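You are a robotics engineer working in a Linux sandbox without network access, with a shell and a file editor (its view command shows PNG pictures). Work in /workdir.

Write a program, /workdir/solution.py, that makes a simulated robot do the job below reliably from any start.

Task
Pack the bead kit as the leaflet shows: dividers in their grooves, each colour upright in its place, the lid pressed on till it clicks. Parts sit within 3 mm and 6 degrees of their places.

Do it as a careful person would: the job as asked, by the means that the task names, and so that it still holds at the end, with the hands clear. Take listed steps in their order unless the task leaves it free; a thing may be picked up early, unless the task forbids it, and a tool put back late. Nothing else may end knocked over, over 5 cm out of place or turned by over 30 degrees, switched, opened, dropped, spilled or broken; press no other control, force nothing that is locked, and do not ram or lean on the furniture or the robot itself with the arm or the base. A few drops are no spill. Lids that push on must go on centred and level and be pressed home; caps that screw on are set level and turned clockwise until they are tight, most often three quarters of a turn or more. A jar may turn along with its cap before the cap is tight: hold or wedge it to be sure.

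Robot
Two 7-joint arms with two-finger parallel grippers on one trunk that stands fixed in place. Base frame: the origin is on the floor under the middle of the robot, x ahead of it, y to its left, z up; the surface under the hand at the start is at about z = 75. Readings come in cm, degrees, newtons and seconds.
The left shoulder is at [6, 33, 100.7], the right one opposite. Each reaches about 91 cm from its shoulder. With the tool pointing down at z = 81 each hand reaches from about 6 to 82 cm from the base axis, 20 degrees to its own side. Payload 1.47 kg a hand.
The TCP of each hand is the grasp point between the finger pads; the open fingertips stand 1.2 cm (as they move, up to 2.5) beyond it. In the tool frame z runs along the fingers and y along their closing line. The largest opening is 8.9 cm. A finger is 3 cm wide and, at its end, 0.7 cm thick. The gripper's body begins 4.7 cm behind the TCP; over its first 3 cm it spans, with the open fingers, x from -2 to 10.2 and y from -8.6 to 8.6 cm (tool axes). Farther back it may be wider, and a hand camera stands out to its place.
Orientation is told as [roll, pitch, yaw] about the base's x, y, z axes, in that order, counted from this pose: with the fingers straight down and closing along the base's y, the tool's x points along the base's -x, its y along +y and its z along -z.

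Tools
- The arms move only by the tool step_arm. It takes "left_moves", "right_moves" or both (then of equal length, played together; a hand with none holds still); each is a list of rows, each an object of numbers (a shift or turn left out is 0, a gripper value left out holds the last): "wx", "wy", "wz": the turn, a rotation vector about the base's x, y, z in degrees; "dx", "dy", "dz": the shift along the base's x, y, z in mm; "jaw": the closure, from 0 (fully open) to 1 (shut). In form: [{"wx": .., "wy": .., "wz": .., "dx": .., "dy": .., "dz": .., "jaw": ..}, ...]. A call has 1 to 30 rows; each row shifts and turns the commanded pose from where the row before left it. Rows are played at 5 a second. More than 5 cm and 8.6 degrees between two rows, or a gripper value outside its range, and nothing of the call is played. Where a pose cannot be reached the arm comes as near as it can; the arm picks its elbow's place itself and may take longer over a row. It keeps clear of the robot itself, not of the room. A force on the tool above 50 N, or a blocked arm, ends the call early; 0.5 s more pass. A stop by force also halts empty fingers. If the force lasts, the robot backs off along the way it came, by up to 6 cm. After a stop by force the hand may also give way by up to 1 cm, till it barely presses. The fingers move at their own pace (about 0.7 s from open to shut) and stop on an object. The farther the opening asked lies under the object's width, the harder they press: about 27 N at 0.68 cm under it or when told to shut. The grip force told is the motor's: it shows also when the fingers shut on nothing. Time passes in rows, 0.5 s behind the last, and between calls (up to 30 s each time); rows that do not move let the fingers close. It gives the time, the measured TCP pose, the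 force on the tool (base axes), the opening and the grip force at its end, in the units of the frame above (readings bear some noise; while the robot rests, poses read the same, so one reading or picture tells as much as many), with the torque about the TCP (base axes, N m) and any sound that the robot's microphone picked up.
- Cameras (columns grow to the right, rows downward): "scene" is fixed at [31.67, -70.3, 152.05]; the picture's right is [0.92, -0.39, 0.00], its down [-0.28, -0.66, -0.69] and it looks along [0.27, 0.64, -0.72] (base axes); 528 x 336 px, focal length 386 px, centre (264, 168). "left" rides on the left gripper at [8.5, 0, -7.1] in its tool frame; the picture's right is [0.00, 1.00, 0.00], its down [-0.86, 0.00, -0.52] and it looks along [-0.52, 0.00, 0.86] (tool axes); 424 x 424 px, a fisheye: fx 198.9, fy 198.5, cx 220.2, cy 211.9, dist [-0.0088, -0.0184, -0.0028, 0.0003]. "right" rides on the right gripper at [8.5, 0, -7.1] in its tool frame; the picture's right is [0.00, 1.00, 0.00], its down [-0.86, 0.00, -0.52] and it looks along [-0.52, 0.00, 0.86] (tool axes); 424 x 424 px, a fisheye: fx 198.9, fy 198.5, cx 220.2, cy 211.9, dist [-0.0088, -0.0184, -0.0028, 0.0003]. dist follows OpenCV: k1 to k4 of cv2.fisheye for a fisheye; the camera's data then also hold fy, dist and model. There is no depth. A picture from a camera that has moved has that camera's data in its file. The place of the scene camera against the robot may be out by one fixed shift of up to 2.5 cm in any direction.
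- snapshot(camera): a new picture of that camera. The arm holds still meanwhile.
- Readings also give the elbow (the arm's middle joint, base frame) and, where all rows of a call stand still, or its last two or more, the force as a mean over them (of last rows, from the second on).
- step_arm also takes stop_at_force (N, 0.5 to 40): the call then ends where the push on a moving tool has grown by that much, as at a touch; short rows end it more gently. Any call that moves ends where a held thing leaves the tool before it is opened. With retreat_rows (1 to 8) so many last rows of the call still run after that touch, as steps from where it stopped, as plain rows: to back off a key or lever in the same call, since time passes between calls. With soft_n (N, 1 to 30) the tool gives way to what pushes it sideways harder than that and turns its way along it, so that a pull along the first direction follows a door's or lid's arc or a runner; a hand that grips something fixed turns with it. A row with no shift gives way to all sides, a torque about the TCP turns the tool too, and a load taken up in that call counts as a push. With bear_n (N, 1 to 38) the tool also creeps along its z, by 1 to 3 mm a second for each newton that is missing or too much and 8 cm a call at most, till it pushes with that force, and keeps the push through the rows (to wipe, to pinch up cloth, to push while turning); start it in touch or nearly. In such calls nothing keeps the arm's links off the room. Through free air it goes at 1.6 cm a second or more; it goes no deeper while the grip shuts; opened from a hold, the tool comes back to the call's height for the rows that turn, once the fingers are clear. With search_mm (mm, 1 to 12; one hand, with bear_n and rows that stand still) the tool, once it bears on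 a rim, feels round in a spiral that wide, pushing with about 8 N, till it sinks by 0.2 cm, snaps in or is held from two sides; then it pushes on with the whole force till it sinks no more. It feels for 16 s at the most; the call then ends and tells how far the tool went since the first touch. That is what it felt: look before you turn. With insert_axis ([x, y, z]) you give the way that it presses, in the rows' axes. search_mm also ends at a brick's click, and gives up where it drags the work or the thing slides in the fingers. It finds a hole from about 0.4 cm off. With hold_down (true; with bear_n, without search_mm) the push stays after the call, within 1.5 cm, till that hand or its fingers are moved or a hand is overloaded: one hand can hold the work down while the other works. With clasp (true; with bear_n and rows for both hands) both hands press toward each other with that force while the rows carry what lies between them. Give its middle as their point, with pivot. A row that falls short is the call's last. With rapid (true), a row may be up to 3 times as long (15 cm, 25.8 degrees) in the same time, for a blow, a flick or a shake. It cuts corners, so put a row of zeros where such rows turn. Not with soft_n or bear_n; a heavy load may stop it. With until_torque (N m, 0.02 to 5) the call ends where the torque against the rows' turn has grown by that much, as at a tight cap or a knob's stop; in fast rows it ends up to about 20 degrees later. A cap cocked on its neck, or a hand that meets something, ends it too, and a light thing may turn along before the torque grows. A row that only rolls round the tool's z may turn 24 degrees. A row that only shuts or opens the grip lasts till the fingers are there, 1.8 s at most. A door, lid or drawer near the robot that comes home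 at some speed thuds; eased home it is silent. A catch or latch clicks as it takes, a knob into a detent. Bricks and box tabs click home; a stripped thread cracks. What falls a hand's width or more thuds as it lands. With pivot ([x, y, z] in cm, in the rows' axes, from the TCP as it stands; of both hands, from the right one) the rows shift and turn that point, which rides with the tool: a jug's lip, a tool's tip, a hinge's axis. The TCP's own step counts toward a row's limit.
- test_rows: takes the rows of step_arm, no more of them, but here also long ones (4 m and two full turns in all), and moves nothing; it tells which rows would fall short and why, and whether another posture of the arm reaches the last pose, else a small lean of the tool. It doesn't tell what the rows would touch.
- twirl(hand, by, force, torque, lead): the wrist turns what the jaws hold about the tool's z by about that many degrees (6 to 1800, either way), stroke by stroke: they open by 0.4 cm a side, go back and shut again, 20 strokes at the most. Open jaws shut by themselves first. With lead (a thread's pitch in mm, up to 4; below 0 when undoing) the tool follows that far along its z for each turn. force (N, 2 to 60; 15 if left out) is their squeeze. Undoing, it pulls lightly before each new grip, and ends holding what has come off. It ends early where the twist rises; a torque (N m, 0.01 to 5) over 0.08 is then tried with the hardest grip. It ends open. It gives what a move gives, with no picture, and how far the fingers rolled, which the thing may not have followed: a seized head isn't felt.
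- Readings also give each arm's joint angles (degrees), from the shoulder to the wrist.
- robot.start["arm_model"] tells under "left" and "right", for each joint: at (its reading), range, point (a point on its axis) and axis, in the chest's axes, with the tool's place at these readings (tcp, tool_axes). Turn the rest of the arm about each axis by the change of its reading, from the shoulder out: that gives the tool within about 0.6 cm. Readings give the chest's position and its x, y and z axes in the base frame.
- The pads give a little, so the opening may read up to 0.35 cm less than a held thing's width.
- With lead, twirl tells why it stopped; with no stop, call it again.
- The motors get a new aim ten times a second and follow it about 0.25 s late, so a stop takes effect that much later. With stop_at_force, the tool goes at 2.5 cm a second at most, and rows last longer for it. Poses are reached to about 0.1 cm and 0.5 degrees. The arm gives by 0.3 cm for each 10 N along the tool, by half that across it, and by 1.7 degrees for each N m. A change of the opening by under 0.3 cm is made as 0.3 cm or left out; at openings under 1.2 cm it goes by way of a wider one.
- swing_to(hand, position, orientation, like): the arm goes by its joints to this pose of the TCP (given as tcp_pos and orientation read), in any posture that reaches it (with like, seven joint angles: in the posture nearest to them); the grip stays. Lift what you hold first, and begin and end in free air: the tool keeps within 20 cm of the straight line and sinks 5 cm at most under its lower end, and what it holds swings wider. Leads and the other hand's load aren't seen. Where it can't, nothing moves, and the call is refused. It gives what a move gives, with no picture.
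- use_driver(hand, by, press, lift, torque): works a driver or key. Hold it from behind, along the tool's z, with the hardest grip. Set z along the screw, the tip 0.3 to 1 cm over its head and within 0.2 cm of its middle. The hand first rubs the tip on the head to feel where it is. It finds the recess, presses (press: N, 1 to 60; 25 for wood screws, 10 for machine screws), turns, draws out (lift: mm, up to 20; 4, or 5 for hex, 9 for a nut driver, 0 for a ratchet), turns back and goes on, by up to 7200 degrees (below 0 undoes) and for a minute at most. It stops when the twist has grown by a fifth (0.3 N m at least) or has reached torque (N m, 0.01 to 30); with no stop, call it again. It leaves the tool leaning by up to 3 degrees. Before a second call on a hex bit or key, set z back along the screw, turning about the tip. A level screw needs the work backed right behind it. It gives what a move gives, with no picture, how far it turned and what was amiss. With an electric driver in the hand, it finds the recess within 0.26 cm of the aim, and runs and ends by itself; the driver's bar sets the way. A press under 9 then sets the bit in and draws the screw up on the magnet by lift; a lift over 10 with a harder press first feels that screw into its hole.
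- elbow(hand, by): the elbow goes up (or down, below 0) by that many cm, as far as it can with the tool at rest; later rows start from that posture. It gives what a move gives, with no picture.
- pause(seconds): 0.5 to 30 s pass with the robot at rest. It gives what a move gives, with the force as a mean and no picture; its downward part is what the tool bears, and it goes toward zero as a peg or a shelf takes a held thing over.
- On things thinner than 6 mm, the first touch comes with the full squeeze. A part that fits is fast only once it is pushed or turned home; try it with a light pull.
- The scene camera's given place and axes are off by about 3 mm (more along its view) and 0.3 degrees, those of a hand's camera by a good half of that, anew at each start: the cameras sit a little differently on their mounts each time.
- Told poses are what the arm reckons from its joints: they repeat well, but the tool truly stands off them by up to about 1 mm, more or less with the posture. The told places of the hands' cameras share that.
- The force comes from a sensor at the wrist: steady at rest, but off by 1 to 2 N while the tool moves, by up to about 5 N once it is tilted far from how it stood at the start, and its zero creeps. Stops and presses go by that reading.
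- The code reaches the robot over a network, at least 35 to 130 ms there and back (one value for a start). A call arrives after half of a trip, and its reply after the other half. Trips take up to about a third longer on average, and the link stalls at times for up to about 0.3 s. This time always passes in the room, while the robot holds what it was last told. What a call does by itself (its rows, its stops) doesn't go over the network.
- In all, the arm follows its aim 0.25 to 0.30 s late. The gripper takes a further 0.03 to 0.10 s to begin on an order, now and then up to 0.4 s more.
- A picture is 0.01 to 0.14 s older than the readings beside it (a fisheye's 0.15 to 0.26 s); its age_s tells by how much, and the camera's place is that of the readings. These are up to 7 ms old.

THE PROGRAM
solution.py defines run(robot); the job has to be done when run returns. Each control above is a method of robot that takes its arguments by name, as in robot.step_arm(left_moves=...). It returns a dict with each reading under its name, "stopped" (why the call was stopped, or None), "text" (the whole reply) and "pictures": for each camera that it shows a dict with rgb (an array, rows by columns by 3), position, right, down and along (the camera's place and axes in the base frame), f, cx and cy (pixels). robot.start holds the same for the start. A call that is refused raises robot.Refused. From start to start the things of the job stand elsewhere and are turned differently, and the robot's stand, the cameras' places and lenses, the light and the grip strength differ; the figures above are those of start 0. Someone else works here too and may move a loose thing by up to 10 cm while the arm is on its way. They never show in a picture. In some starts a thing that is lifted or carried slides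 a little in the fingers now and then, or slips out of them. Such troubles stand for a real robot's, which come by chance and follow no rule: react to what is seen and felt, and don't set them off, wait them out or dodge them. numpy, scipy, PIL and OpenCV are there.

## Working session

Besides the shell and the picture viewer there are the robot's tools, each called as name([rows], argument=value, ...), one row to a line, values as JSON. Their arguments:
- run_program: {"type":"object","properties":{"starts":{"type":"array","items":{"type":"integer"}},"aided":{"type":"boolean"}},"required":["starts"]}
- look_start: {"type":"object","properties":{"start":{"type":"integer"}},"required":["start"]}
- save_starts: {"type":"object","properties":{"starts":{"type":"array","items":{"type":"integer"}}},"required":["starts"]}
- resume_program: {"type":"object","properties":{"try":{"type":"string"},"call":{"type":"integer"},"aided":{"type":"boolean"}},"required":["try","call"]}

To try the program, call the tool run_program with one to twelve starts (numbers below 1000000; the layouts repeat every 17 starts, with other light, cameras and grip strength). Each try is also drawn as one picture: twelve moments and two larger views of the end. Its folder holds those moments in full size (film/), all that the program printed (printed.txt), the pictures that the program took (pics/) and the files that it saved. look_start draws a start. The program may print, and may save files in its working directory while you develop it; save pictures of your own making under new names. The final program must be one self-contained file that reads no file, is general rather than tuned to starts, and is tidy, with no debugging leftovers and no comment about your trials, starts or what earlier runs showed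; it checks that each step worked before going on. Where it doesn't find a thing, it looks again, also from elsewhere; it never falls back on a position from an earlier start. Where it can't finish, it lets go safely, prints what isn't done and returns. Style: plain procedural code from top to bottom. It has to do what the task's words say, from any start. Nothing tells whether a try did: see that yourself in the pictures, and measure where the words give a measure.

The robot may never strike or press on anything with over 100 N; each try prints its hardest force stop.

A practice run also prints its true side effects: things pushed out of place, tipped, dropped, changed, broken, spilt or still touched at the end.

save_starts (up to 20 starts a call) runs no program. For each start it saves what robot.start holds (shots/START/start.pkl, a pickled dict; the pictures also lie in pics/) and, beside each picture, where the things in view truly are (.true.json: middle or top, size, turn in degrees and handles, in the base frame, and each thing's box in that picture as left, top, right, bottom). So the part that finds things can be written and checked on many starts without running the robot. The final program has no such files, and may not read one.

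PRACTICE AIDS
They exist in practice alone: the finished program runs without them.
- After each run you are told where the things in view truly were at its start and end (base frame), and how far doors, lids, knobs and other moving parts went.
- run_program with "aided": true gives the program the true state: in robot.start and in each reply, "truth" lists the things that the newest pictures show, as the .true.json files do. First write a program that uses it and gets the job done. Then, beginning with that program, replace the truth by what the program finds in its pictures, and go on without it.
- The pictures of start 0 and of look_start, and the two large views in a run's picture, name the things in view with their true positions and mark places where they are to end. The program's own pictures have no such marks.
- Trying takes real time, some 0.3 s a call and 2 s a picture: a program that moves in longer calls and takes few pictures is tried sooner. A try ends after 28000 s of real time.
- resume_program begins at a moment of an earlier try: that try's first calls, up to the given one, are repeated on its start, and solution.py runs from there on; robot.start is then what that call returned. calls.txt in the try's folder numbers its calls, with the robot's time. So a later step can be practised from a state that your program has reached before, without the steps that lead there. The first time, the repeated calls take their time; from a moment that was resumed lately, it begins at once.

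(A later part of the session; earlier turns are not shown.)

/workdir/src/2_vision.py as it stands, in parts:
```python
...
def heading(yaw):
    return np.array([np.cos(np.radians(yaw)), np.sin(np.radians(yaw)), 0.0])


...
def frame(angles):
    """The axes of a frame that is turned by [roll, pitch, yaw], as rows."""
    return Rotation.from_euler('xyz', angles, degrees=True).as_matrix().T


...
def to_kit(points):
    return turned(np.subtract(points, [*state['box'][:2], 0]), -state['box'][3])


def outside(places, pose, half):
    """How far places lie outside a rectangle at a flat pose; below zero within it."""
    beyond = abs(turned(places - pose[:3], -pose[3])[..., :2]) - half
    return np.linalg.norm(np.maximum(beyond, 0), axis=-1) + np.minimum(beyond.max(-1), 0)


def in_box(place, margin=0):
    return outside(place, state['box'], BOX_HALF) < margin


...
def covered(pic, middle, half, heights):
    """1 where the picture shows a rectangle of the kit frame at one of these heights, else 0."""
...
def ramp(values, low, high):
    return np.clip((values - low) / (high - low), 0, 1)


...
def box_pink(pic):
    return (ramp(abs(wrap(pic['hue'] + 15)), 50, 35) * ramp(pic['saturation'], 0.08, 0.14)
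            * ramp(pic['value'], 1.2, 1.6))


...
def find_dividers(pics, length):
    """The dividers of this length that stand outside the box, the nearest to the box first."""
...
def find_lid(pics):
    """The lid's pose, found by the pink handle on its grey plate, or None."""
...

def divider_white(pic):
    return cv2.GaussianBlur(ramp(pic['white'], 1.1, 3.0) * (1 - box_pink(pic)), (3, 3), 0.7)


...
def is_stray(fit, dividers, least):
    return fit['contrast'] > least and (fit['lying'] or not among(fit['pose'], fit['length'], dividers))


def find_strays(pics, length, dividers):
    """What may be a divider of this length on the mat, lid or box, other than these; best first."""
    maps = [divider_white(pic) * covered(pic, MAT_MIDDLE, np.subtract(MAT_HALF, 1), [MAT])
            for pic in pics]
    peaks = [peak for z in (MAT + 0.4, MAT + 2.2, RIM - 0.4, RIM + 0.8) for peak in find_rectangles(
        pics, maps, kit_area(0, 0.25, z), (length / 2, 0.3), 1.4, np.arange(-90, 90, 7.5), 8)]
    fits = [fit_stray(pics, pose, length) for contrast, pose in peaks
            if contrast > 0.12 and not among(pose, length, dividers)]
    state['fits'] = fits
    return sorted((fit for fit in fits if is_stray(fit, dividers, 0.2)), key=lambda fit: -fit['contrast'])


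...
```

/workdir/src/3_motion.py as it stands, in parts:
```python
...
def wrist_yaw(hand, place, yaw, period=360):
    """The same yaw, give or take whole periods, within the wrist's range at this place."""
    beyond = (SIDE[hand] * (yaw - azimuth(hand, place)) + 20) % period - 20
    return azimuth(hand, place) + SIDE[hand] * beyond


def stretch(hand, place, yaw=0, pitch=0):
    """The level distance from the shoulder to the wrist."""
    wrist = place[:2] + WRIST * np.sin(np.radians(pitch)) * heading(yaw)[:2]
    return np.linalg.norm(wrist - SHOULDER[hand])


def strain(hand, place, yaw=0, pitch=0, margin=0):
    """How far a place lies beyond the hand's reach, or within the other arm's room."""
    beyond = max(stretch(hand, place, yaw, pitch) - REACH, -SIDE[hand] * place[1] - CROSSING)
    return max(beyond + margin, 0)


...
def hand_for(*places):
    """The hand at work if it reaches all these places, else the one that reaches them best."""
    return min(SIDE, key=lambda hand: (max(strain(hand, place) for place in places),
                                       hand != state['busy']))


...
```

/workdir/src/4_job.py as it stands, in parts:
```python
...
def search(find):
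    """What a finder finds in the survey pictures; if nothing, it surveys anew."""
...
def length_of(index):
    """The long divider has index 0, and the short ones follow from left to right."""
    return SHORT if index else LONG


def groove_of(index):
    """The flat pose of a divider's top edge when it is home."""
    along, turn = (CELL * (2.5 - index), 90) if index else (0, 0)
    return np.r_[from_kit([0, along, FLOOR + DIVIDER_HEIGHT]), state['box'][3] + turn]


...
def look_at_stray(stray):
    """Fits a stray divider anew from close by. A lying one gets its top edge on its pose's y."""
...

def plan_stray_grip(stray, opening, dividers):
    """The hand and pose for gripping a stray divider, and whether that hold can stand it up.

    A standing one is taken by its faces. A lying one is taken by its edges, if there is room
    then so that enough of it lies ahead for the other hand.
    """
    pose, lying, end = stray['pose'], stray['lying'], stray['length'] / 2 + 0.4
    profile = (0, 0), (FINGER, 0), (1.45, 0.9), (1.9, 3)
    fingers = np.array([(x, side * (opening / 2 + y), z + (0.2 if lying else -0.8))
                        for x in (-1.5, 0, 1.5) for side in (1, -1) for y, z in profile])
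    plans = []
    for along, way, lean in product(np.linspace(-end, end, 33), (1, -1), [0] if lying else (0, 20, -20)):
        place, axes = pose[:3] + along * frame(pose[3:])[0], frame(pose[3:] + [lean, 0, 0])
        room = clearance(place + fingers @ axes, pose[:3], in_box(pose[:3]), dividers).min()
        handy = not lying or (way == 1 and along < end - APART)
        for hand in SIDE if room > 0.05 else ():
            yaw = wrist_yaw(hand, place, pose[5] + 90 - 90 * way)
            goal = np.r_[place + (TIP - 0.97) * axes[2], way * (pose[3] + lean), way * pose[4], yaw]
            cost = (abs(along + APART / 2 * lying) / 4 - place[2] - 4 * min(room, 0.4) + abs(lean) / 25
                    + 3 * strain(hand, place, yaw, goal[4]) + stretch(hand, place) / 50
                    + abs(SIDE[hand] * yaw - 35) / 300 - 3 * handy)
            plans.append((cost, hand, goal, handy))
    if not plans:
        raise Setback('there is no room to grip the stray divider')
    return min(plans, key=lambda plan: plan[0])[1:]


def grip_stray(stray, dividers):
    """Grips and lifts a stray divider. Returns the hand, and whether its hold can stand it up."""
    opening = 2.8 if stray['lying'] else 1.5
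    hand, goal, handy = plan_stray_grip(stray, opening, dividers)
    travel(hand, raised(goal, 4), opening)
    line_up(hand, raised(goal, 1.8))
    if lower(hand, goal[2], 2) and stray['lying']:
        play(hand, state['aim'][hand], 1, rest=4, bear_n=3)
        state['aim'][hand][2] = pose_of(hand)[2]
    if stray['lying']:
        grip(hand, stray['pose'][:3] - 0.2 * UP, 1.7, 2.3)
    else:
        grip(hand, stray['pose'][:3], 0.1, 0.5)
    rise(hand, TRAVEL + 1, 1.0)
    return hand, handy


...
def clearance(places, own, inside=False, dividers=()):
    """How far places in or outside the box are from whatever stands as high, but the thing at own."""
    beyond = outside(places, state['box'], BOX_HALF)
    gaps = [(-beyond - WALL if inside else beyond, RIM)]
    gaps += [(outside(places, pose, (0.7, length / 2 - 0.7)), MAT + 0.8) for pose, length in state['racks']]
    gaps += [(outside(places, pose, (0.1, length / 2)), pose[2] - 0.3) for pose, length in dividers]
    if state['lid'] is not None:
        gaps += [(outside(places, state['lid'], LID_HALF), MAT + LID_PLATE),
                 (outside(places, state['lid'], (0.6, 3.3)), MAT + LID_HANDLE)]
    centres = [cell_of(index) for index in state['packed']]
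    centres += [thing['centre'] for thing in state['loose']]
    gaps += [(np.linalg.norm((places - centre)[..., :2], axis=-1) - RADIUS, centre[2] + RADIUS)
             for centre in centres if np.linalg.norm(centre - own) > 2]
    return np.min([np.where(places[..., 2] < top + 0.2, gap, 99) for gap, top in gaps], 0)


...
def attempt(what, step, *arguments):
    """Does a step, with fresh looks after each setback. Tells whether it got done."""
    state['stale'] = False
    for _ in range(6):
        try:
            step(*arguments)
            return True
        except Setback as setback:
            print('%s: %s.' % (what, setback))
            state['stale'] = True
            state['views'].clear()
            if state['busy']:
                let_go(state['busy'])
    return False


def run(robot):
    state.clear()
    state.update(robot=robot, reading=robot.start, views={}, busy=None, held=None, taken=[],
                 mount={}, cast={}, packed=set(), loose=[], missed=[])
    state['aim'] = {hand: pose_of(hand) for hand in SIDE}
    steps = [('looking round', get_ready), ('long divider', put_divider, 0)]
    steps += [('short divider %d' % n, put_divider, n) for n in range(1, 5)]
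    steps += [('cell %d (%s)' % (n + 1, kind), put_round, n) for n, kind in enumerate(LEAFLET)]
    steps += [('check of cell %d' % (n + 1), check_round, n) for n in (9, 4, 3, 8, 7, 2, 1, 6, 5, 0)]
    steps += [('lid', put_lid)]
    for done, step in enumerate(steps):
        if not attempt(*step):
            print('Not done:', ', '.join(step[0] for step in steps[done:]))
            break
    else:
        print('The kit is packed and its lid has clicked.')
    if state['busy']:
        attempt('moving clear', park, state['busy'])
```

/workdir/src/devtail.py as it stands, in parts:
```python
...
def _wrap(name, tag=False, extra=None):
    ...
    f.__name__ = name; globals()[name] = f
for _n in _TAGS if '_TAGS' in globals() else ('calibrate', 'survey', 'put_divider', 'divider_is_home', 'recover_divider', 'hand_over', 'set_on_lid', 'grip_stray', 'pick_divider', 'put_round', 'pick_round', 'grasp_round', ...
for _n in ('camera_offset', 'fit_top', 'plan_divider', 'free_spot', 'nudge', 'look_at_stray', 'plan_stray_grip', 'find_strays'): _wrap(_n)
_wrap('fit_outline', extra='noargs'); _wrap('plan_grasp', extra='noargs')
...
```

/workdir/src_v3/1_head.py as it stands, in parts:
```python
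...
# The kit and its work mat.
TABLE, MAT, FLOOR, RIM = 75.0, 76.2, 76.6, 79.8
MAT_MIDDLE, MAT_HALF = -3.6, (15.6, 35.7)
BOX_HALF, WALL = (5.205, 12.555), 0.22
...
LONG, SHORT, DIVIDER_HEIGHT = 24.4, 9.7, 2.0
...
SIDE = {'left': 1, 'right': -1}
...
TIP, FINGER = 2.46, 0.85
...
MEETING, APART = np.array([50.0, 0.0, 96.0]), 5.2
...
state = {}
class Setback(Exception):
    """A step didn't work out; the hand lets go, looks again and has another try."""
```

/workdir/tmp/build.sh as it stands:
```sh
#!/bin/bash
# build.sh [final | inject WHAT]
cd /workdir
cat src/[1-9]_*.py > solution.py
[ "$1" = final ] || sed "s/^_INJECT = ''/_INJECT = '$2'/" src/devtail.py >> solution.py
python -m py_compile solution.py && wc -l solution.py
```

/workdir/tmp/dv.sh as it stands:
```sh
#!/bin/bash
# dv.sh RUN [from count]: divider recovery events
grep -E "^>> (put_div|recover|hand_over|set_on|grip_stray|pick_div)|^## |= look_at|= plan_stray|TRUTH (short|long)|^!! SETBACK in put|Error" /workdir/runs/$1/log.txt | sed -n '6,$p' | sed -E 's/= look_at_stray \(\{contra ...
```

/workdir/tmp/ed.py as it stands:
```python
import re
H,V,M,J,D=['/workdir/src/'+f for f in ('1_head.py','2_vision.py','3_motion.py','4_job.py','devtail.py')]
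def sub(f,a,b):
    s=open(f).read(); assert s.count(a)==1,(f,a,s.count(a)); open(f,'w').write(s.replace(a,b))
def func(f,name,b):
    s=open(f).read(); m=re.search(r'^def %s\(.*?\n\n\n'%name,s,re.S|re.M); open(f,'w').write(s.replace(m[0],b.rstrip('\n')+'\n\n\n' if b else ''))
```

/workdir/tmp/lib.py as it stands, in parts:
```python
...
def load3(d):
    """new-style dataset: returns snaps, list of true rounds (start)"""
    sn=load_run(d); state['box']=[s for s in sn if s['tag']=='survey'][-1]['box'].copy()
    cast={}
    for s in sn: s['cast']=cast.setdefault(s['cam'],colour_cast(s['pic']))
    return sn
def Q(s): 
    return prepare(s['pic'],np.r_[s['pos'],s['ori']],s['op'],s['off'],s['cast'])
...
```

View /workdir/tmp/a.png

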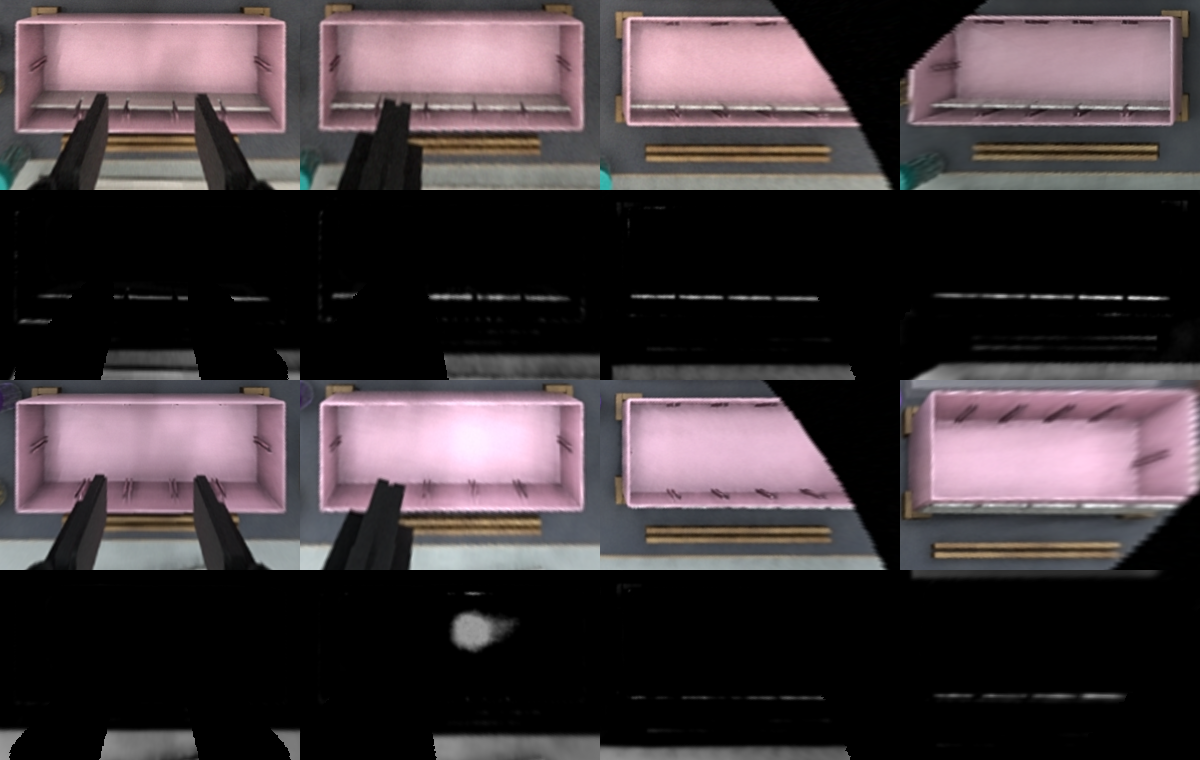

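```bash
cd /workdir && cat > tmp/edit3.py <<'E'
import sys; sys.path.insert(0,'/workdir/tmp')
from ed import *
func(J,'plan_stray_grip','''def finger_outline(opening, depth):
    """Points on the outsides of both fingers, from a place that lies this deep between them."""
    return np.array([(x, side * (opening / 2 + y), z - depth) for x in (-1.5, 0, 1.5) for side in (1, -1)
                     for y, z in ((0, 0), (FINGER, 0), (1.45, 0.9), (1.9, 3))])


def plan_stray_grip(stray, dividers):
    """The hand, pose and opening for a stray divider, and whether that hold can stand it up.

    A standing one is taken by its faces. A lying one is taken by its edges, and best so that
    enough of it is left ahead for the other hand. None where the fingers have no room.
    """
    pose, lying, end = stray['pose'], stray['lying'], stray['length'] / 2 + 0.7
    opening, depth, leans = (2.8, -0.2, [0]) if lying else (1.5, 0.8, [0, 20, -20])
    fingers, plans = finger_outline(opening, depth), []
    for along, way, lean in product(np.linspace(-end, end, 33), (1, -1), leans):
        place, axes = pose[:3] + along * frame(pose[3:])[0], frame(pose[3:] + [lean, 0, 0])
        room = clearance(place + fingers @ axes, pose[:3], in_box(pose[:3]), dividers).min()
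        handy = not lying or (way == 1 and along < stray['length'] / 2 + 0.4 - APART)
        for hand in SIDE if room > 0.05 else ():
            yaw = wrist_yaw(hand, place, pose[5] + 90 - 90 * way)
            goal = np.r_[place + (TIP - 0.97) * axes[2], way * (pose[3] + lean), way * pose[4], yaw]
            cost = (abs(along + APART / 2 * lying) / 4 - place[2] - 4 * min(room, 0.4) + abs(lean) / 25
                    + 3 * strain(hand, place, yaw, goal[4]) + stretch(hand, place) / 50
                    + abs(SIDE[hand] * yaw - 35) / 300 - 3 * handy)
            plans.append((cost, hand, goal, opening, handy))
    return min(plans, key=lambda plan: plan[0])[1:] if plans else None


def drag_stray(stray, dividers):
    """Draws a stray divider with the fingertips to where it can be gripped, if a way is free."""
    pose, fingers = stray['pose'], finger_outline(0, -0.2) @ frame([0, 0, stray['pose'][5]])
    for size, turn in product((3, 6), (90, -90, 0, 180) if stray['lying'] else (90, -90)):
        way = heading(pose[5] + turn)
        path = pose[:3] + np.outer(np.linspace(0.5, size + 0.5, 7), way)
        free = clearance(path[:, None] + fingers, pose[:3], in_box(pose[:3]), dividers).min() > 0
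        if free and plan_stray_grip(dict(stray, pose=pose + np.r_[size * way, 0, 0, 0]), dividers):
            hand = hand_for(*path)
            nudge(hand, path[0], size * way, wrist_yaw(hand, path[0], pose[5], 180))
            return
''')
sub(J,'''    opening = 2.8 if stray['lying'] else 1.5
    hand, goal, handy = plan_stray_grip(stray, opening, dividers)
''','''    plan = plan_stray_grip(stray, dividers)
    if plan is None:
        drag_stray(stray, dividers)
        raise Setback('the stray divider leaves no room for the fingers')
    hand, goal, opening, handy = plan
''')
sub(J,'''    gaps = [(-beyond - WALL if inside else beyond, RIM)]
''','''    gaps = [(-beyond - WALL if inside else beyond, RIM),
            (outside(abs(to_kit(places)), np.r_[BOX_HALF, 0, 0] - [0.2, 0.2, 0, 0], 1.2), HOLDER)]
''')
sub(H,"TABLE, MAT, FLOOR, RIM = 75.0, 76.2, 76.6, 79.8","TABLE, MAT, FLOOR, HOLDER, RIM = 75.0, 76.2, 76.6, 77.1, 79.8")
sub(V,'''def divider_white(pic):
    return cv2.GaussianBlur(ramp(pic['white'], 1.1, 3.0) * (1 - box_pink(pic)), (3, 3), 0.7)
''','''def divider_white(pic):
    return cv2.GaussianBlur(ramp(pic['white'], 1.1, 3.0) * (1 - box_pink(pic)), (3, 3), 0.7)
''')
sub(V,'''    maps = [divider_white(pic) * covered(pic, MAT_MIDDLE, np.subtract(MAT_HALF, 1), [MAT])
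            for pic in pics]
''','''    maps = [cv2.dilate(divider_white(pic), np.ones((3, 3)))
            * covered(pic, MAT_MIDDLE, np.subtract(MAT_HALF, 1), [MAT]) for pic in pics]
''')
sub(V,"if is_stray(fit, dividers, 0.2))","if is_stray(fit, dividers, 0.15))")
sub(D,"'grip_stray', ","'grip_stray', 'drag_stray', ")
sub(D,"'look_at_stray', 'plan_stray_grip', 'find_strays'): _wrap(_n)","'look_at_stray'): _wrap(_n)\n_wrap('plan_stray_grip', extra='noargs'); _wrap('find_strays', extra='noargs')")
E
python tmp/edit3.py; cat > tmp/t58.py <<'E'
from lib import *
exec(open('/workdir/src/3_motion.py').read()+open('/workdir/src/4_job.py').read())
import time
def nudge(*a): print('   NUDGE',a)
for r,idx,nth in (('035_start61',0,0),('035_start63',0,0),('035_start58',0,0),('035_start59',2,-1),('035_start60',1,-2)):
    sn=load3('/workdir/runs/'+r); H=[i for i,s in enumerate(sn) if s['tag']=='divider_is_home']; i0=H[nth]
    S=[s for s in sn[i0:] if s['tag']=='survey'][:10]; state['box']=S[-1]['box']; pics=[Q(s) for s in S]
    first=[Q(s) for s in sn if s['tag']=='survey'][:10]
    state.update(racks=[(p,L) for L in (LONG,SHORT) for p in find_dividers(first,L)],packed=set(),loose=[],busy='left'); state['lid']=find_lid(pics)
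    placed=[(groove_of(n),length_of(n)) for n in range(idx)]; t=time.time()
    F=find_strays(pics,length_of(idx),placed+state['racks'])
    print(r,len(state['racks']),'%.0fs'%(time.time()-t),[(round(f['contrast'],2),f['lying'],f['pose'].round(1).tolist()) for f in F[:2]],[round(f['contrast'],2) for f in state['fits']])
    if F:
        f=F[0]; f['pose'][3:5]=0; f['pose'][2]=max(f['pose'][2],76.4 if f['lying'] else 78.2); D=placed+state['racks'][idx+1:]
        p=plan_stray_grip(f,D); print('   plan',p)
        if p is None: drag_stray(f,D)
E
cd tmp && python t58.py
```

```text
035_start61 5 10s [(np.float64(0.18), False, [57.9, -10.2, 78.4, -0.0, 0.0, -90.7]), (np.float64(0.18), False, [57.9, -10.1, 78.4, 0.0, 0.2, -90.6])] [np.float64(0.14), np.float64(0.09), np.float64(0.09), np.float64(0.18), np.float64(0.14), np.float64(0.14), np.float64(0.12), np.float64(0.12), np.float64(0.09), np.float64(0.18)]
   plan None
   NUDGE ('left', array([ 57.38795907, -10.1935985 ,  78.4485933 ]), array([-2.99980409,  0.03428423,  0.        ]), np.float64(89.34520524993187))
035_start63 5 4s [] [np.float64(0.1), np.float64(0.1), np.float64(0.07), np.float64(0.1)]
035_start58 5 8s [(np.float64(0.29), True, [56.6, -0.5, 77.0, -4.1, 1.9, -89.2]), (np.float64(0.29), True, [56.6, -0.5, 77.1, -4.0, 1.3, -89.4])] [np.float64(0.29), np.float64(0.2), np.float64(0.07), np.float64(0.29), np.float64(0.07), np.float64(0.28), np.float64(0.29), np.float64(0.06)]
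   plan None
   NUDGE ('left', array([56.08540016, -0.47764022, 77.0287955 ]), array([-2.99970089, -0.04236237,  0.        ]), np.float64(90.80908855031888))
035_start59 5 23s [(np.float64(0.33), False, [60.5, 18.2, 79.1, 0.0, 0.2, -0.8]), (np.float64(0.33), False, [60.5, 18.2, 79.1, 0.0, 0.3, -0.8])] [np.float64(0.22), np.float64(0.1), np.float64(0.29), np.float64(0.29), np.float64(0.3), np.float64(0.22), np.float64(0.09), np.float64(0.1), np.float64(0.22), np.float64(0.33), np.float64(0.09), np.float64(0.33), np.float64(0.22), np.float64(0.25), np.float64(0.27), np.float64(0.08), np.float64(0.08), np.float64(0.18), np.float64(0.19), np.float64(0.31), np.float64(0.29), np.float64(0.1), np.float64(0.06)]
   plan ('left', array([66.04969523, 18.16304583, 80.60051491,  0.        ,  0.        ,
       -0.79771902]), 1.5, True)
035_start60 5 24s [(np.float64(0.37), True, [50.4, 14.9, 76.4, -4.4, -0.3, 0.3]), (np.float64(0.37), True, [50.4, 15.0, 76.4, -4.4, -0.3, 0.4])] [np.float64(0.37), np.float64(0.14), np.float64(0.09), np.float64(0.11), np.float64(0.24), np.float64(0.14), np.float64(0.21), np.float64(0.1), np.float64(0.14), np.float64(0.37), np.float64(0.09), np.float64(0.21), np.float64(0.14), np.float64(0.1), np.float64(0.37), np.float64(0.13), np.float64(0.09), np.float64(0.1), np.float64(0.24), np.float64(0.14), np.float64(0.11), np.float64(0.25), np.float64(0.1), np.float64(0.08), np.float64(0.13)]
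   plan None
   NUDGE ('left', array([50.8957625 , 14.95032587, 76.41223626]), array([2.99994571, 0.01804861, 0.        ]), np.float64(0.34470506123594546))
```

```bash
cd /workdir && python - <<'E'
import sys; sys.path.insert(0,'/workdir/tmp')
from ed import *
sub(J,'''    state['stale'] = False
    for _ in range(6):''','''    state['stale'] = False
    for _ in range(7):''')
sub(J,'''            print('Not done:', ', '.join(step[0] for step in steps[done:]))''','''            print('Not done: %s and the %d steps after it.' % (step[0], len(steps) - done - 1))''')
E
sed -i 's/set_on|grip_stray|pick_div/set_on|drag_stray|pick_div/; s/s\/= plan_stray_grip .\*-> \/plan \//s\/= plan_stray_grip .*-> \/plan \//; s/(set_on_lid|grip_stray|/(set_on_lid|drag_stray|/; s/~>> grip_stray\/ GRIP/~>> drag_stray\/ DRAG/' tmp/dv.sh; tmp/build.sh inject dividerlong
```

```text
1586 solution.py
```

run_program(starts=[58,62,64,65,66], aided=true)

```text
start 58: the program ran to its end; ended at 1218 s after 622 calls; force stops 0; side effects: kit short is still touched; picture: runs/036_start58/film.png
truly, at the start (base frame, cm): long divider middle [63.5, 0.0, 77.2], turned -90.0 degrees; short divider middle [57.0, 18.5, 77.2], turned 0.0 degrees; short divider middle [57.0, 22.5, 77.2], turned 0.0 degrees; short divider middle [57.0, 26.5, 77.2], turned 0.0 degrees; short divider middle [57.0, 30.5, 77.2], turned 0.0 degrees; pony bead pack middle [47.3, -32.6, 77.7], turned 147.0 degrees; pony bead pack middle [39.4, 16.4, 77.7], turned 16.0 degrees; pony bead pack middle [59.4, -19.9, 77.7], turned 149.0 degrees; pony bead pack middle [36.4, 21.7, 77.7], turned -161.0 degrees; elastic cord reel middle [41.0, -27.3, 77.7], turned 66.0 degrees; elastic cord reel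 middle [37.5, 33.1, 77.7], turned -111.0 degrees; pony bead pack middle [70.1, 30.3, 76.6], turned -95.0 degrees; pony bead pack middle [50.7, -16.4, 77.7], turned -52.0 degrees; pony bead pack middle [61.8, -33.5, 77.7], turned -154.0 degrees; pony bead pack middle [66.3, -15.5, 77.7], turned -105.0 degrees; bead kit lid middle [40.8, 0.0, 78.0], turned -90.0 degrees
truly, at the end (base frame, cm): long divider middle [53.9, -0.1, 77.6], turned -90.0 degrees; short divider middle [53.9, 7.3, 77.6], turned 0.0 degrees; short divider middle [53.9, 2.4, 77.6], turned 0.0 degrees; short divider middle [53.9, -2.5, 77.6], turned 0.0 degrees; short divider middle [54.0, -7.4, 77.6], turned 0.0 degrees; pony bead pack middle [47.3, -32.6, 77.7], turned 147.0 degrees; pony bead pack middle [39.4, 16.4, 77.7], turned 16.0 degrees; pony bead pack middle [59.4, -19.9, 77.7], turned 149.0 degrees; pony bead pack middle [36.4, 21.7, 77.7], turned -161.0 degrees; elastic cord reel middle [41.0, -27.3, 77.7], turned 66.0 degrees; pony bead pack middle [70.1, 30.3, 76.6], turned -95.0 degrees; pony bead pack middle [50.7, -16.4, 77.7], turned -52.0 degrees; pony bead pack middle [61.8, -33.5, 77.7], turned -154.0 degrees; pony bead pack middle [66.3, -15.5, 77.7], turned -105.0 degrees; bead kit lid middle [40.8, 0.0, 78.0], turned -90.0 degrees; bead kit case middle [53.9, -0.1, 78.0], turned -90.0 degrees
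long divider: injected drop.
short divider 1: injected drop.
short divider 2: injected drop.
short divider 3: injected drop.
short divider 3: it slipped out of the fingers.
short divider 4: injected drop.
elbow 35.5 time 1218 pics 149

start 62: the program ran to its end; ended at 1092 s after 601 calls; force stops 0; side effects: none; picture: runs/036_start62/film.png
truly, at the start (base frame, cm): long divider middle [73.5, 10.0, 77.2], turned -90.0 degrees; short divider middle [67.0, 28.5, 77.2], turned 0.0 degrees; short divider middle [67.0, 32.5, 77.2], turned 0.0 degrees; short divider middle [67.0, 36.5, 77.2], turned 0.0 degrees; short divider middle [67.0, 40.5, 77.2], turned 0.0 degrees; pony bead pack middle [75.7, -21.5, 77.7], turned 10.0 degrees; pony bead pack middle [62.2, 45.9, 77.7], turned -127.0 degrees; pony bead pack middle [50.3, -8.7, 77.7], turned 17.0 degrees; pony bead pack middle [45.7, 28.2, 77.7], turned -128.0 degrees; elastic cord reel middle [59.1, -23.5, 77.7], turned 123.0 degrees; elastic cord reel middle [57.0, 40.1, 77.7], turned 163.0 degrees; pony bead pack middle [75.8, 43.1, 77.7], turned 68.0 degrees; pony bead pack middle [62.2, -8.4, 77.7], turned 28.0 degrees; pony bead pack middle [48.4, -19.0, 77.7], turned 174.0 degrees; pony bead pack middle [75.2, -11.2, 77.7], turned 90.0 degrees; bead kit lid middle [47.4, 9.9, 78.0], turned -88.0 degrees
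truly, at the end (base frame, cm): long divider middle [66.5, 10.1, 77.6], turned -91.0 degrees; short divider middle [67.0, 28.5, 77.2], turned 0.0 degrees; short divider middle [67.0, 32.5, 77.2], turned 0.0 degrees; short divider middle [67.0, 36.5, 77.2], turned 0.0 degrees; short divider middle [67.0, 40.5, 77.2], turned 0.0 degrees; pony bead pack middle [75.7, -21.5, 77.7], turned 10.0 degrees; pony bead pack middle [62.2, 45.9, 77.7], turned -127.0 degrees; pony bead pack middle [50.3, -8.7, 77.7], turned 17.0 degrees; pony bead pack middle [45.7, 28.2, 77.7], turned -128.0 degrees; elastic cord reel middle [59.1, -23.5, 77.7], turned 123.0 degrees; elastic cord reel middle [57.0, 40.1, 77.7], turned 163.0 degrees; pony bead pack middle [75.8, 43.1, 77.7], turned 68.0 degrees; pony bead pack middle [62.2, -8.4, 77.7], turned 28.0 degrees; pony bead pack middle [48.4, -19.0, 77.7], turned 174.0 degrees; pony bead pack middle [75.2, -11.2, 77.7], turned 90.0 degrees; bead kit lid middle [47.4, 9.9, 78.0], turned -88.0 degrees
long divider: injected drop.
long divider: it is nowhere to be seen.
long divider: it is nowhere to be seen.
long divider: it is nowhere to be seen.
long divider: it is nowhere to be seen.
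long divider: it is nowhere to be seen.
long divider: it is nowhere to be seen.
Not done: long divider and the 25 steps after it.
elbow 51.4 time 1092 pics 264

start 64: the program ran to its end; ended at 1549 s after 668 calls; force stops 0; side effects: none; picture: runs/036_start64/film.png
truly, at the start (base frame, cm): long divider middle [63.5, 0.0, 77.2], turned -90.0 degrees; short divider middle [57.0, 18.5, 77.2], turned 0.0 degrees; short divider middle [57.0, 22.5, 77.2], turned 0.0 degrees; short divider middle [57.0, 26.5, 77.2], turned 0.0 degrees; short divider middle [57.0, 30.5, 77.2], turned 0.0 degrees; pony bead pack middle [61.2, -34.6, 77.7], turned -8.0 degrees; pony bead pack middle [41.0, 30.9, 77.7], turned -107.0 degrees; pony bead pack middle [62.5, -18.8, 77.7], turned 12.0 degrees; pony bead pack middle [39.3, 18.9, 77.7], turned 75.0 degrees; elastic cord reel middle [46.0, -35.5, 77.7], turned -33.0 degrees; elastic cord reel middle [49.3, 34.5, 77.7], turned 162.0 degrees; pony bead pack middle [64.0, 34.4, 77.7], turned 152.0 degrees; pony bead pack middle [51.0, -17.2, 77.7], turned 51.0 degrees; pony bead pack middle [70.0, -29.8, 76.6], turned 92.0 degrees; pony bead pack middle [59.7, -28.7, 77.7], turned -75.0 degrees; bead kit lid middle [40.8, 0.0, 78.0], turned -90.0 degrees
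truly, at the end (base frame, cm): long divider middle [53.9, 0.0, 77.6], turned -90.0 degrees; short divider middle [53.9, 7.4, 77.6], turned 0.0 degrees; short divider middle [54.0, 2.5, 77.6], turned 0.0 degrees; short divider middle [54.0, -2.4, 77.6], turned 0.0 degrees; short divider middle [51.5, -7.3, 77.7], turned -72.0 degrees; pony bead pack middle [61.2, -34.6, 77.7], turned -8.0 degrees; pony bead pack middle [41.0, 30.9, 77.7], turned -107.0 degrees; pony bead pack middle [62.5, -18.8, 77.7], turned 12.0 degrees; pony bead pack middle [39.3, 18.9, 77.7], turned 75.0 degrees; elastic cord reel middle [46.0, -35.5, 77.7], turned -33.0 degrees; elastic cord reel middle [49.3, 34.5, 77.7], turned 162.0 degrees; pony bead pack middle [64.0, 34.4, 77.7], turned 152.0 degrees; pony bead pack middle [51.0, -17.2, 77.7], turned 51.0 degrees; pony bead pack middle [70.0, -29.8, 76.6], turned 92.0 degrees; pony bead pack middle [59.7, -28.7, 77.7], turned -75.0 degrees; bead kit lid middle [41.7, 2.9, 78.0], turned -90.0 degrees
long divider: injected drop.
short divider 1: injected drop.
short divider 2: injected drop.
short divider 3: injected drop.
short divider 3: it slipped out of the fingers.
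short divider 4: injected drop.
short divider 4: the stray divider leaves no room for the fingers.
short divider 4: the stray divider leaves no room for the fingers.
short divider 4: the stray divider leaves no room for the fingers.
short divider 4: the stray divider leaves no room for the fingers.
short divider 4: the stray divider leaves no room for the fingers.
short divider 4: the stray divider leaves no room for the fingers.
Not done: short divider 4 and the 21 steps after it.
elbow 36.2 time 1548 pics 212

start 65: the program ran to its end; ended at 2264 s after 1120 calls; force stops 0; side effects: none; picture: runs/036_start65/film.png
truly, at the start (base frame, cm): long divider middle [63.5, -5.0, 77.2], turned -90.0 degrees; short divider middle [57.0, 13.5, 77.2], turned 0.0 degrees; short divider middle [57.0, 17.5, 77.2], turned 0.0 degrees; short divider middle [57.0, 21.5, 77.2], turned 0.0 degrees; short divider middle [57.0, 25.5, 77.2], turned 0.0 degrees; pony bead pack middle [49.6, -36.3, 77.7], turned 159.0 degrees; pony bead pack middle [31.2, 26.1, 76.6], turned 92.0 degrees; pony bead pack middle [54.3, -21.8, 77.7], turned -164.0 degrees; pony bead pack middle [40.2, 14.3, 77.7], turned 18.0 degrees; elastic cord reel middle [59.5, -38.0, 77.7], turned -87.0 degrees; elastic cord reel middle [48.2, 32.7, 77.0], turned -58.0 degrees; pony bead pack middle [42.4, 23.4, 77.7], turned 173.0 degrees; pony bead pack middle [43.8, -21.4, 77.7], turned -146.0 degrees; pony bead pack middle [42.0, -31.6, 77.7], turned -127.0 degrees; pony bead pack middle [62.5, -32.5, 77.7], turned 88.0 degrees; bead kit lid middle [40.8, -5.0, 78.0], turned -90.0 degrees
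truly, at the end (base frame, cm): long divider middle [53.9, -4.9, 77.6], turned -90.0 degrees; short divider middle [40.8, -12.2, 78.7], turned 0.0 degrees; short divider middle [53.9, 2.4, 77.6], turned 0.0 degrees; short divider middle [53.9, -2.5, 77.6], turned 0.0 degrees; short divider middle [53.9, -7.4, 77.6], turned 0.0 degrees; pony bead pack middle [49.6, -36.3, 77.7], turned 159.0 degrees; pony bead pack middle [31.2, 26.1, 76.6], turned 92.0 degrees; pony bead pack middle [54.3, -21.8, 77.7], turned -164.0 degrees; pony bead pack middle [40.2, 14.3, 77.7], turned 18.0 degrees; elastic cord reel middle [59.5, -38.0, 77.7], turned -87.0 degrees; elastic cord reel middle [48.2, 32.7, 77.0], turned -58.0 degrees; pony bead pack middle [42.4, 23.4, 77.7], turned 173.0 degrees; pony bead pack middle [43.8, -21.4, 77.7], turned -146.0 degrees; pony bead pack middle [42.0, -31.6, 77.7], turned -127.0 degrees; pony bead pack middle [62.5, -32.5, 77.7], turned 88.0 degrees; bead kit lid middle [40.8, -5.0, 78.0], turned -90.0 degrees
long divider: injected drop.
short divider 1: injected drop.
short divider 2: injected drop.
short divider 2: the divider is not where it was.
short divider 3: injected drop.
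short divider 3: the divider is not where it was.
short divider 4: it is nowhere to be seen.
short divider 4: the divider is not where it was.
short divider 4: injected drop.
short divider 4: the divider is not where it was.
short divider 4: it is nowhere to be seen.
short divider 4: it is nowhere to be seen.
short divider 4: it is nowhere to be seen.
Not done: short divider 4 and the 21 steps after it.
elbow 41.0 time 2264 pics 370

start 66: the program ran to its end; ended at 1006 s after 634 calls; force stops 0; side effects: none; picture: runs/036_start66/film.png
truly, at the start (base frame, cm): long divider middle [68.5, 0.0, 77.2], turned -90.0 degrees; short divider middle [62.0, 18.5, 77.2], turned 0.0 degrees; short divider middle [62.0, 22.5, 77.2], turned 0.0 degrees; short divider middle [62.0, 26.5, 77.2], turned 0.0 degrees; short divider middle [62.0, 30.5, 77.2], turned 0.0 degrees; pony bead pack middle [43.5, -24.7, 77.7], turned 130.0 degrees; pony bead pack middle [37.8, 26.3, 77.0], turned 66.0 degrees; pony bead pack middle [62.7, -15.9, 77.7], turned -172.0 degrees; pony bead pack middle [58.6, 37.7, 76.5], turned 79.0 degrees; elastic cord reel middle [59.9, -23.5, 77.7], turned -72.0 degrees; elastic cord reel middle [37.8, 17.3, 77.0], turned -140.0 degrees; pony bead pack middle [48.8, 19.5, 77.7], turned 38.0 degrees; pony bead pack middle [42.8, -19.0, 77.7], turned 17.0 degrees; pony bead pack middle [54.6, -34.3, 77.7], turned 45.0 degrees; pony bead pack middle [74.0, -26.2, 76.5], turned 106.0 degrees; bead kit lid middle [45.8, 0.0, 78.0], turned -90.0 degrees
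truly, at the end (base frame, cm): long divider middle [62.6, 0.0, 77.6], turned -90.0 degrees; short divider middle [62.0, 18.5, 77.2], turned 0.0 degrees; short divider middle [62.0, 22.5, 77.2], turned 0.0 degrees; short divider middle [62.0, 26.5, 77.2], turned 0.0 degrees; short divider middle [62.0, 30.5, 77.2], turned 0.0 degrees; pony bead pack middle [43.5, -24.7, 77.7], turned 130.0 degrees; pony bead pack middle [37.8, 26.3, 77.0], turned 66.0 degrees; pony bead pack middle [62.7, -15.9, 77.7], turned -172.0 degrees; pony bead pack middle [58.6, 37.7, 76.5], turned 79.0 degrees; elastic cord reel middle [59.9, -23.5, 77.7], turned -72.0 degrees; elastic cord reel middle [37.8, 17.3, 77.0], turned -140.0 degrees; pony bead pack middle [48.8, 19.5, 77.7], turned 38.0 degrees; pony bead pack middle [42.8, -19.0, 77.7], turned 17.0 degrees; pony bead pack middle [54.6, -34.3, 77.7], turned 45.0 degrees; pony bead pack middle [74.0, -26.2, 76.5], turned 106.0 degrees; bead kit lid middle [45.8, 0.0, 78.0], turned -90.0 degrees
long divider: injected drop.
long divider: it is nowhere to be seen.
long divider: it is nowhere to be seen.
long divider: it is nowhere to be seen.
long divider: it is nowhere to be seen.
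long divider: it is nowhere to be seen.
long divider: it is nowhere to be seen.
Not done: long divider and the 25 steps after it.
elbow 35.2 time 1006 pics 270
```

```bash
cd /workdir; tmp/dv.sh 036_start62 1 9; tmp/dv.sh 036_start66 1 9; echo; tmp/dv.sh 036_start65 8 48
```

```text
>> put_divider (0) PICK
## DROP at [ 2.66 2.73 85.26]
!! SETBACK in put_divider injected drop
>> put_divider (0) | [66.5,10.1,77.6] -91.0 0
!! SETBACK in put_divider it is nowhere to be seen
>> put_divider (0)
!! SETBACK in put_divider it is nowhere to be seen
>> put_divider (0)
!! SETBACK in put_divider it is nowhere to be seen
>> put_divider (0)
>> put_divider (0) PICK
## DROP at [ 3.5 -2.71 85.24]
!! SETBACK in put_divider injected drop
>> put_divider (0) | [62.6,0.0,77.6] -90.0 0
!! SETBACK in put_divider it is nowhere to be seen
>> put_divider (0)
!! SETBACK in put_divider it is nowhere to be seen
>> put_divider (0)
 look 0.16 {contrast=0.29 lying=False pose=[69.24 18.42 78.47 0. -0. -0.45]} 
!! SETBACK in put_divider it is nowhere to be seen

## DROP at [ 1.25 12.01 85.01]
!! SETBACK in put_divider injected drop
>> put_divider (1) | [54.0,4.8,78.6] 3.0 31
 look 0.26 {contrast=0.18 lying=True pose=[ 36.48 28.02 79.4 -0. 31.57 275.77]} 
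 look 0.24 {contrast=0.29 lying=True pose=[36.85 28.82 76.61 0. 0. 89.91]} 
 look 0.23 {contrast=0.21 lying=True pose=[36.41 25.47 78.76 0. 25.49 92.76]}  PICK | [54.0,2.5,82.6] 0.0 0 | [54.0,4.8,78.6] 4.0 0 | [54.0,2.3,77.6] 0.0 0
>> put_divider (2) PICK
## DROP at [ 1.77 16.72 84.99]
!! SETBACK in put_divider injected drop
>> put_divider (2) | [55.7,11.6,77.2] 0.0 0
 look 0.39 {contrast=0.61 lying=False pose=[55.67 11.58 78.2 0. 0. 0.13]} 
 plan (left,[55.67 11.58 79.69 0. 0. 0.13],1.50,True)  SET PICK | [40.8,2.7,78.7] 0.0 0
!! SETBACK in put_divider the divider is not where it was
>> put_divider (2)
 look 0.31 {contrast=0.35 lying=False pose=[40.81 2.71 79.6 0. 0. -0.51]} 
 plan (left,[40.81 2.71 81.09 0. 0. -0.51],1.50,True)  SET PICK | [53.9,-2.4,82.6] 0.0 0 | [54.0,-2.5,77.6] 0.0 0
>> put_divider (3) PICK
## DROP at [ 1.05 8.47 85.06]
!! SETBACK in put_divider injected drop
>> put_divider (3) | [54.0,5.0,78.6] -16.0 17 | [53.8,2.8,78.7] -29.0 90
 look 0.48 {contrast=0.65 lying=True pose=[ 53.8 2.71 78.89 0. -0. 151.16]} 
 plan (left,[ 55.62 1.7 80.38 0. -0. 151.16],2.80,True)  HAND (left) SET PICK | [54.0,5.2,78.6] -13.0 0
!! SETBACK in put_divider the divider is not where it was
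>> put_divider (3)
 look 0.30 {contrast=0.37 lying=False pose=[40.7 2.85 79.67 0. -0. 0.34]} 
 plan (left,[40.7 2.85 81.16 0. -0. 0.34],1.50,True)  SET PICK | [40.9,2.5,78.7] 0.0 0 | [53.8,-7.3,82.6] 0.0 1 | [53.9,-7.4,77.6] 0.0 0
>> put_divider (4)
!! SETBACK in put_divider it is nowhere to be seen
>> put_divider (4)
 look 0.23 {contrast=0.60 lying=False pose=[ 53.87 5.13 79.52 0. 0. -13.46]} 
 plan (left,[ 56.57 4.48 81.01 0. 0. -13.46],1.50,True)  SET PICK
!! SETBACK in put_divider the divider is not where it was
>> put_divider (4)
 look 0.30 {contrast=0.39 lying=False pose=[40.91 2.53 79.6 0. -0. -0.17]} 
 plan (left,[40.91 2.53 81.09 0. -0. -0.17],1.50,True)  SET PICK
## DROP at [-1.94 -5.1 84.97]
!! SETBACK in put_divider injected drop
>> put_divider (4) | [54.3,-10.6,78.6] 0.0 90
 look 0.37 {contrast=0.49 lying=True pose=[ 54.22 -10.6 78.71 0. -23.48 179.76]} 
 plan (right,[ 54.82 -10.6 80.08 0. -23.48 -180.24],2.80,True)  HAND (right) SET PICK | [40.8,-12.2,78.7] 0.0 0
!! SETBACK in put_divider the divider is not where it was
>> put_divider (4)
 look 0.27 {contrast=0.18 lying=True pose=[ 36.4 26.79 77.86 0. -33.06 -87.83]} 
 look 0.26 {contrast=0.27 lying=False pose=[ 40.71 -12.16 79.65 0. 0. 0.57]} 
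 look 0.26 {contrast=0.26 lying=False pose=[ 40.73 -12.13 79.67 0. 0. 0.67]} 
!! SETBACK in put_divider it is nowhere to be seen
>> put_divider (4)
 look 0.27 {contrast=0.26 lying=False pose=[ 40.68 -12.16 79.76 0. 0. 0.61]} 
 look 0.27 {contrast=0.27 lying=False pose=[ 40.76 -12.17 79.51 0. 0. 0.5 ]} 
```

```bash
cd /workdir && cat tmp/t50.py | head -40; cat > tmp/mk_strays.py <<'E'
from lib import *
import re
out=[]
for d in sorted(glob.glob('/workdir/runs/03[3-9]_*')+glob.glob('/workdir/runs/04*_*')):
    try: sn=load3(d)
    except Exception as e: continue
    L=open(d+'/log.txt').read(); seen=[]
    m=re.search(r'TRUTH long divider \[([^\]]*)\]',L); T0=np.array(m[1].split(','),float); 
    if '033' in d: continue
    first=[s for s in sn if s['tag']=='survey'][:10]; B=T0[:2]-[9.5,0]
    for blk in L.split('>> recover_divider (')[1:]:
        idx=int(blk[0]); blk=blk.split('>> put_divider')[0]; head=blk.split('= find_strays')[0]
        ids=[int(x) for x in re.findall(r'snap (\d+)',head)][-10:]
        if len(ids)<10: continue
        S=[sn[i] for i in ids]; T={}
        for s in S:
            for t in s['truth']:
                if 'divider' in t['name'] and ('short' if idx else 'long') in t['name']: T[tuple(t['centre'])]=t
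        def home(t):
            k=np.array(t['centre'])-[*B,0]
            if idx==0: return np.linalg.norm(k-[9.5,0,77.2])<.5 or np.linalg.norm(k-[0,0,77.6])<.3
            return any(np.linalg.norm(k-[3,18.5+4*i,77.2])<.6 or (np.linalg.norm(k-[0,7.35-4.9*i,77.6])<.4) for i in range(4))
        T=[t for t in T.values() if not home(t)]
        if not T or any(np.allclose(T[0]['centre'],c,atol=.3) for c in seen): continue
        seen.append(T[0]['centre']); close=[]
        rest=blk.split('= find_strays')[1].split('>> ')[0] if '= find_strays' in blk else ''
        for part in re.findall(r'((?:.*\n)*?.*= look_at_stray.*\n)',rest):
            p=np.array(re.search(r'pose=\[([^\]]*)\]',part.split('= look_at_stray')[1])[1].split(),float)
            close.append((p,[sn[int(x)] for x in re.findall(r'snap (\d+)',part)]))
        out.append(dict(run=d[-11:],idx=idx,S=S,T=T[0],first=first,close=close))
        print(d[-11:],idx,(np.array(T[0]['centre'])-[*B,0]).round(1),T[0]['yaw'],T[0]['tilt'],len(close))
pickle.dump(out,open('/workdir/tmp/strays.pkl','wb'))
E
cd tmp && python mk_strays.py
```

```text
exec(open('/workdir/tmp/lib.py').read()); exec(open('/workdir/tmp/pl_vision.py').read())
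import time
from multiprocessing import Pool
C=pickle.load(open('/workdir/tmp/plates.pkl','rb'))
def one(n):
    c=C[n]; state['box']=c['box']; t=c['t']; L=t['size'][0]; rng=np.random.default_rng(n)
    pics=[Q(s) for s in c['close']]
    top=np.array(t['centre'])+(t['tilt']<30)*UP
    t0=time.time()
    q,lying,p=fit_stray(pics,np.r_[top+rng.normal(0,.35,3),0,0,t['yaw']+rng.normal(0,4)],L)
    cen=p[:3]-frame(p[3:])[2]*(0.1 if lying else 1.0)
    A=frame(p[3:]); span=abs(A[0,2])*L/2+(abs(A[1,2]) if lying else abs(A[2,2]))
    return '%2d t%3d q%.2f lying %d err %s yaw %5.1f roll %5.1f pitch %5.1f  zspan %.1f/%.1f  %.1fs'%(n,t['tilt'],q,lying,(cen-t['centre']).round(2),wrap(p[5]-t['yaw'],180),p[3],p[4],2*span,np.diff(t['foot_top_z'])[0],time.time()-t0)
if __name__=='__main__':
    cv2.setNumThreads(1)
    with Pool(2) as P_: print('\n'.join(P_.map(one,range(len(C)))))
034_start50 0 [ 2.2  0.  77.6] -90.0 0 1
034_start50 1 [ 0.1  7.4 78.6] 0.0 4 1
034_start50 1 [-13.4   7.4  78.7] 0.0 0 1
034_start50 1 [-13.1  -7.5  78.7] 1.0 0 1
034_start51 0 [ 2.7  0.  76.7] -89.0 90 1
034_start51 0 [ 3.1  0.6 76.7] -90.0 90 1
034_start51 0 [ 3.   1.3 76.7] -90.0 90 1
034_start52 0 [ 2.3  0.  77.6] -90.0 0 1
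034_start52 1 [ 0.3 10.2 78.6] -1.0 90 1
034_start52 1 [ 4.1 10.  78.7] -4.0 89 1
034_start52 1 [ 3.6 10.7 78.7] -3.0 88 1
034_start54 0 [ 1.6  0.  77.6] -90.0 0 1
034_start54 1 [ 1.4 14.2 76.8] 0.0 118 1
034_start54 1 [ 0.6 14.5 76.3] -1.0 90 1
034_start54 1 [ 0.  14.4 76.3] 0.0 90 1
034_start54 1 [-1.6 14.4 76.3] 0.0 90 1
034_start55 0 [ 7.9 -0.1 77.2] -90.0 0 1
034_start55 0 [ 7.8  0.4 77.2] -90.0 0 1
034_start55 0 [-9.9 -5.1 78.7] -90.0 0 1
034_start55 1 [ 0.1  5.5 78.7] -3.0 66 1
034_start55 2 [ 2.4 18.5 77.2] 0.0 0 2
034_start55 3 [ 0.3  0.6 79.3] -26.0 93 1
034_start55 3 [ 0.5  0.3 78.5] -31.0 79 1
034_start55 3 [ 0.7  0.7 78.5] -38.0 78 1
034_start55 3 [ 1.2  1.2 78.5] -51.0 90 1
034_start56 0 [ 1.9  0.  77.6] -89.0 0 1
034_start56 1 [-2.9  6.5 76.7] -79.0 90 1
034_start56 1 [-1.9  1.1 76.7] -79.0 90 1
035_start58 0 [ 2.9  0.  76.7] -90.0 90 1
035_start59 0 [ 1.   0.  77.6] -90.0 0 1
035_start59 2 [ 1.5 13.3 78.1] -1.0 0 1
035_start60 1 [ 1.4 14.8 76.3] 0.0 90 1
035_start61 0 [ 3.9  0.1 77.6] -91.0 0 0
035_start63 0 [ 5.5  0.1 78.1] -90.0 1 0
036_start58 0 [ 8.2  0.1 77.2] -90.0 0 1
036_start58 1 [-0.2  7.7 78.6] -18.0 91 1
036_start58 3 [ 0.1  6.3 78.7] -22.0 90 1
036_start58 3 [-13.5   7.8  78.7] 0.0 0 1
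036_start58 4 [-0.1  0.3 78.7] 22.0 90 1
036_start62 0 [ 2.5  0.1 77.6] -91.0 0 0
036_start64 0 [ 0.9  0.  77.6] -90.0 0 1
036_start64 2 [ 0.   2.8 79.3] -1.0 5 1
036_start64 3 [ 1.5 12.9 78.1] 0.0 0 1
036_start64 3 [ 1.9 12.9 77.9] -1.0 9 1
036_start64 4 [-2.5 -7.3 77.7] -72.0 112 1
036_start65 0 [ 7.9 -0.1 77.2] -90.0 0 1
036_start65 1 [ 0.   9.8 78.6] 3.0 31 3
036_start65 3 [ 0.  10.2 78.6] -13.0 0 1
036_start65 4 [-13.    7.5  78.7] 0.0 0 1
036_start65 4 [ 0.3 -5.6 78.6] 0.0 90 1
036_start65 4 [-13.2  -7.2  78.7] 0.0 0 3
036_start66 0 [ 3.6  0.  77.6] -90.0 0 0
```

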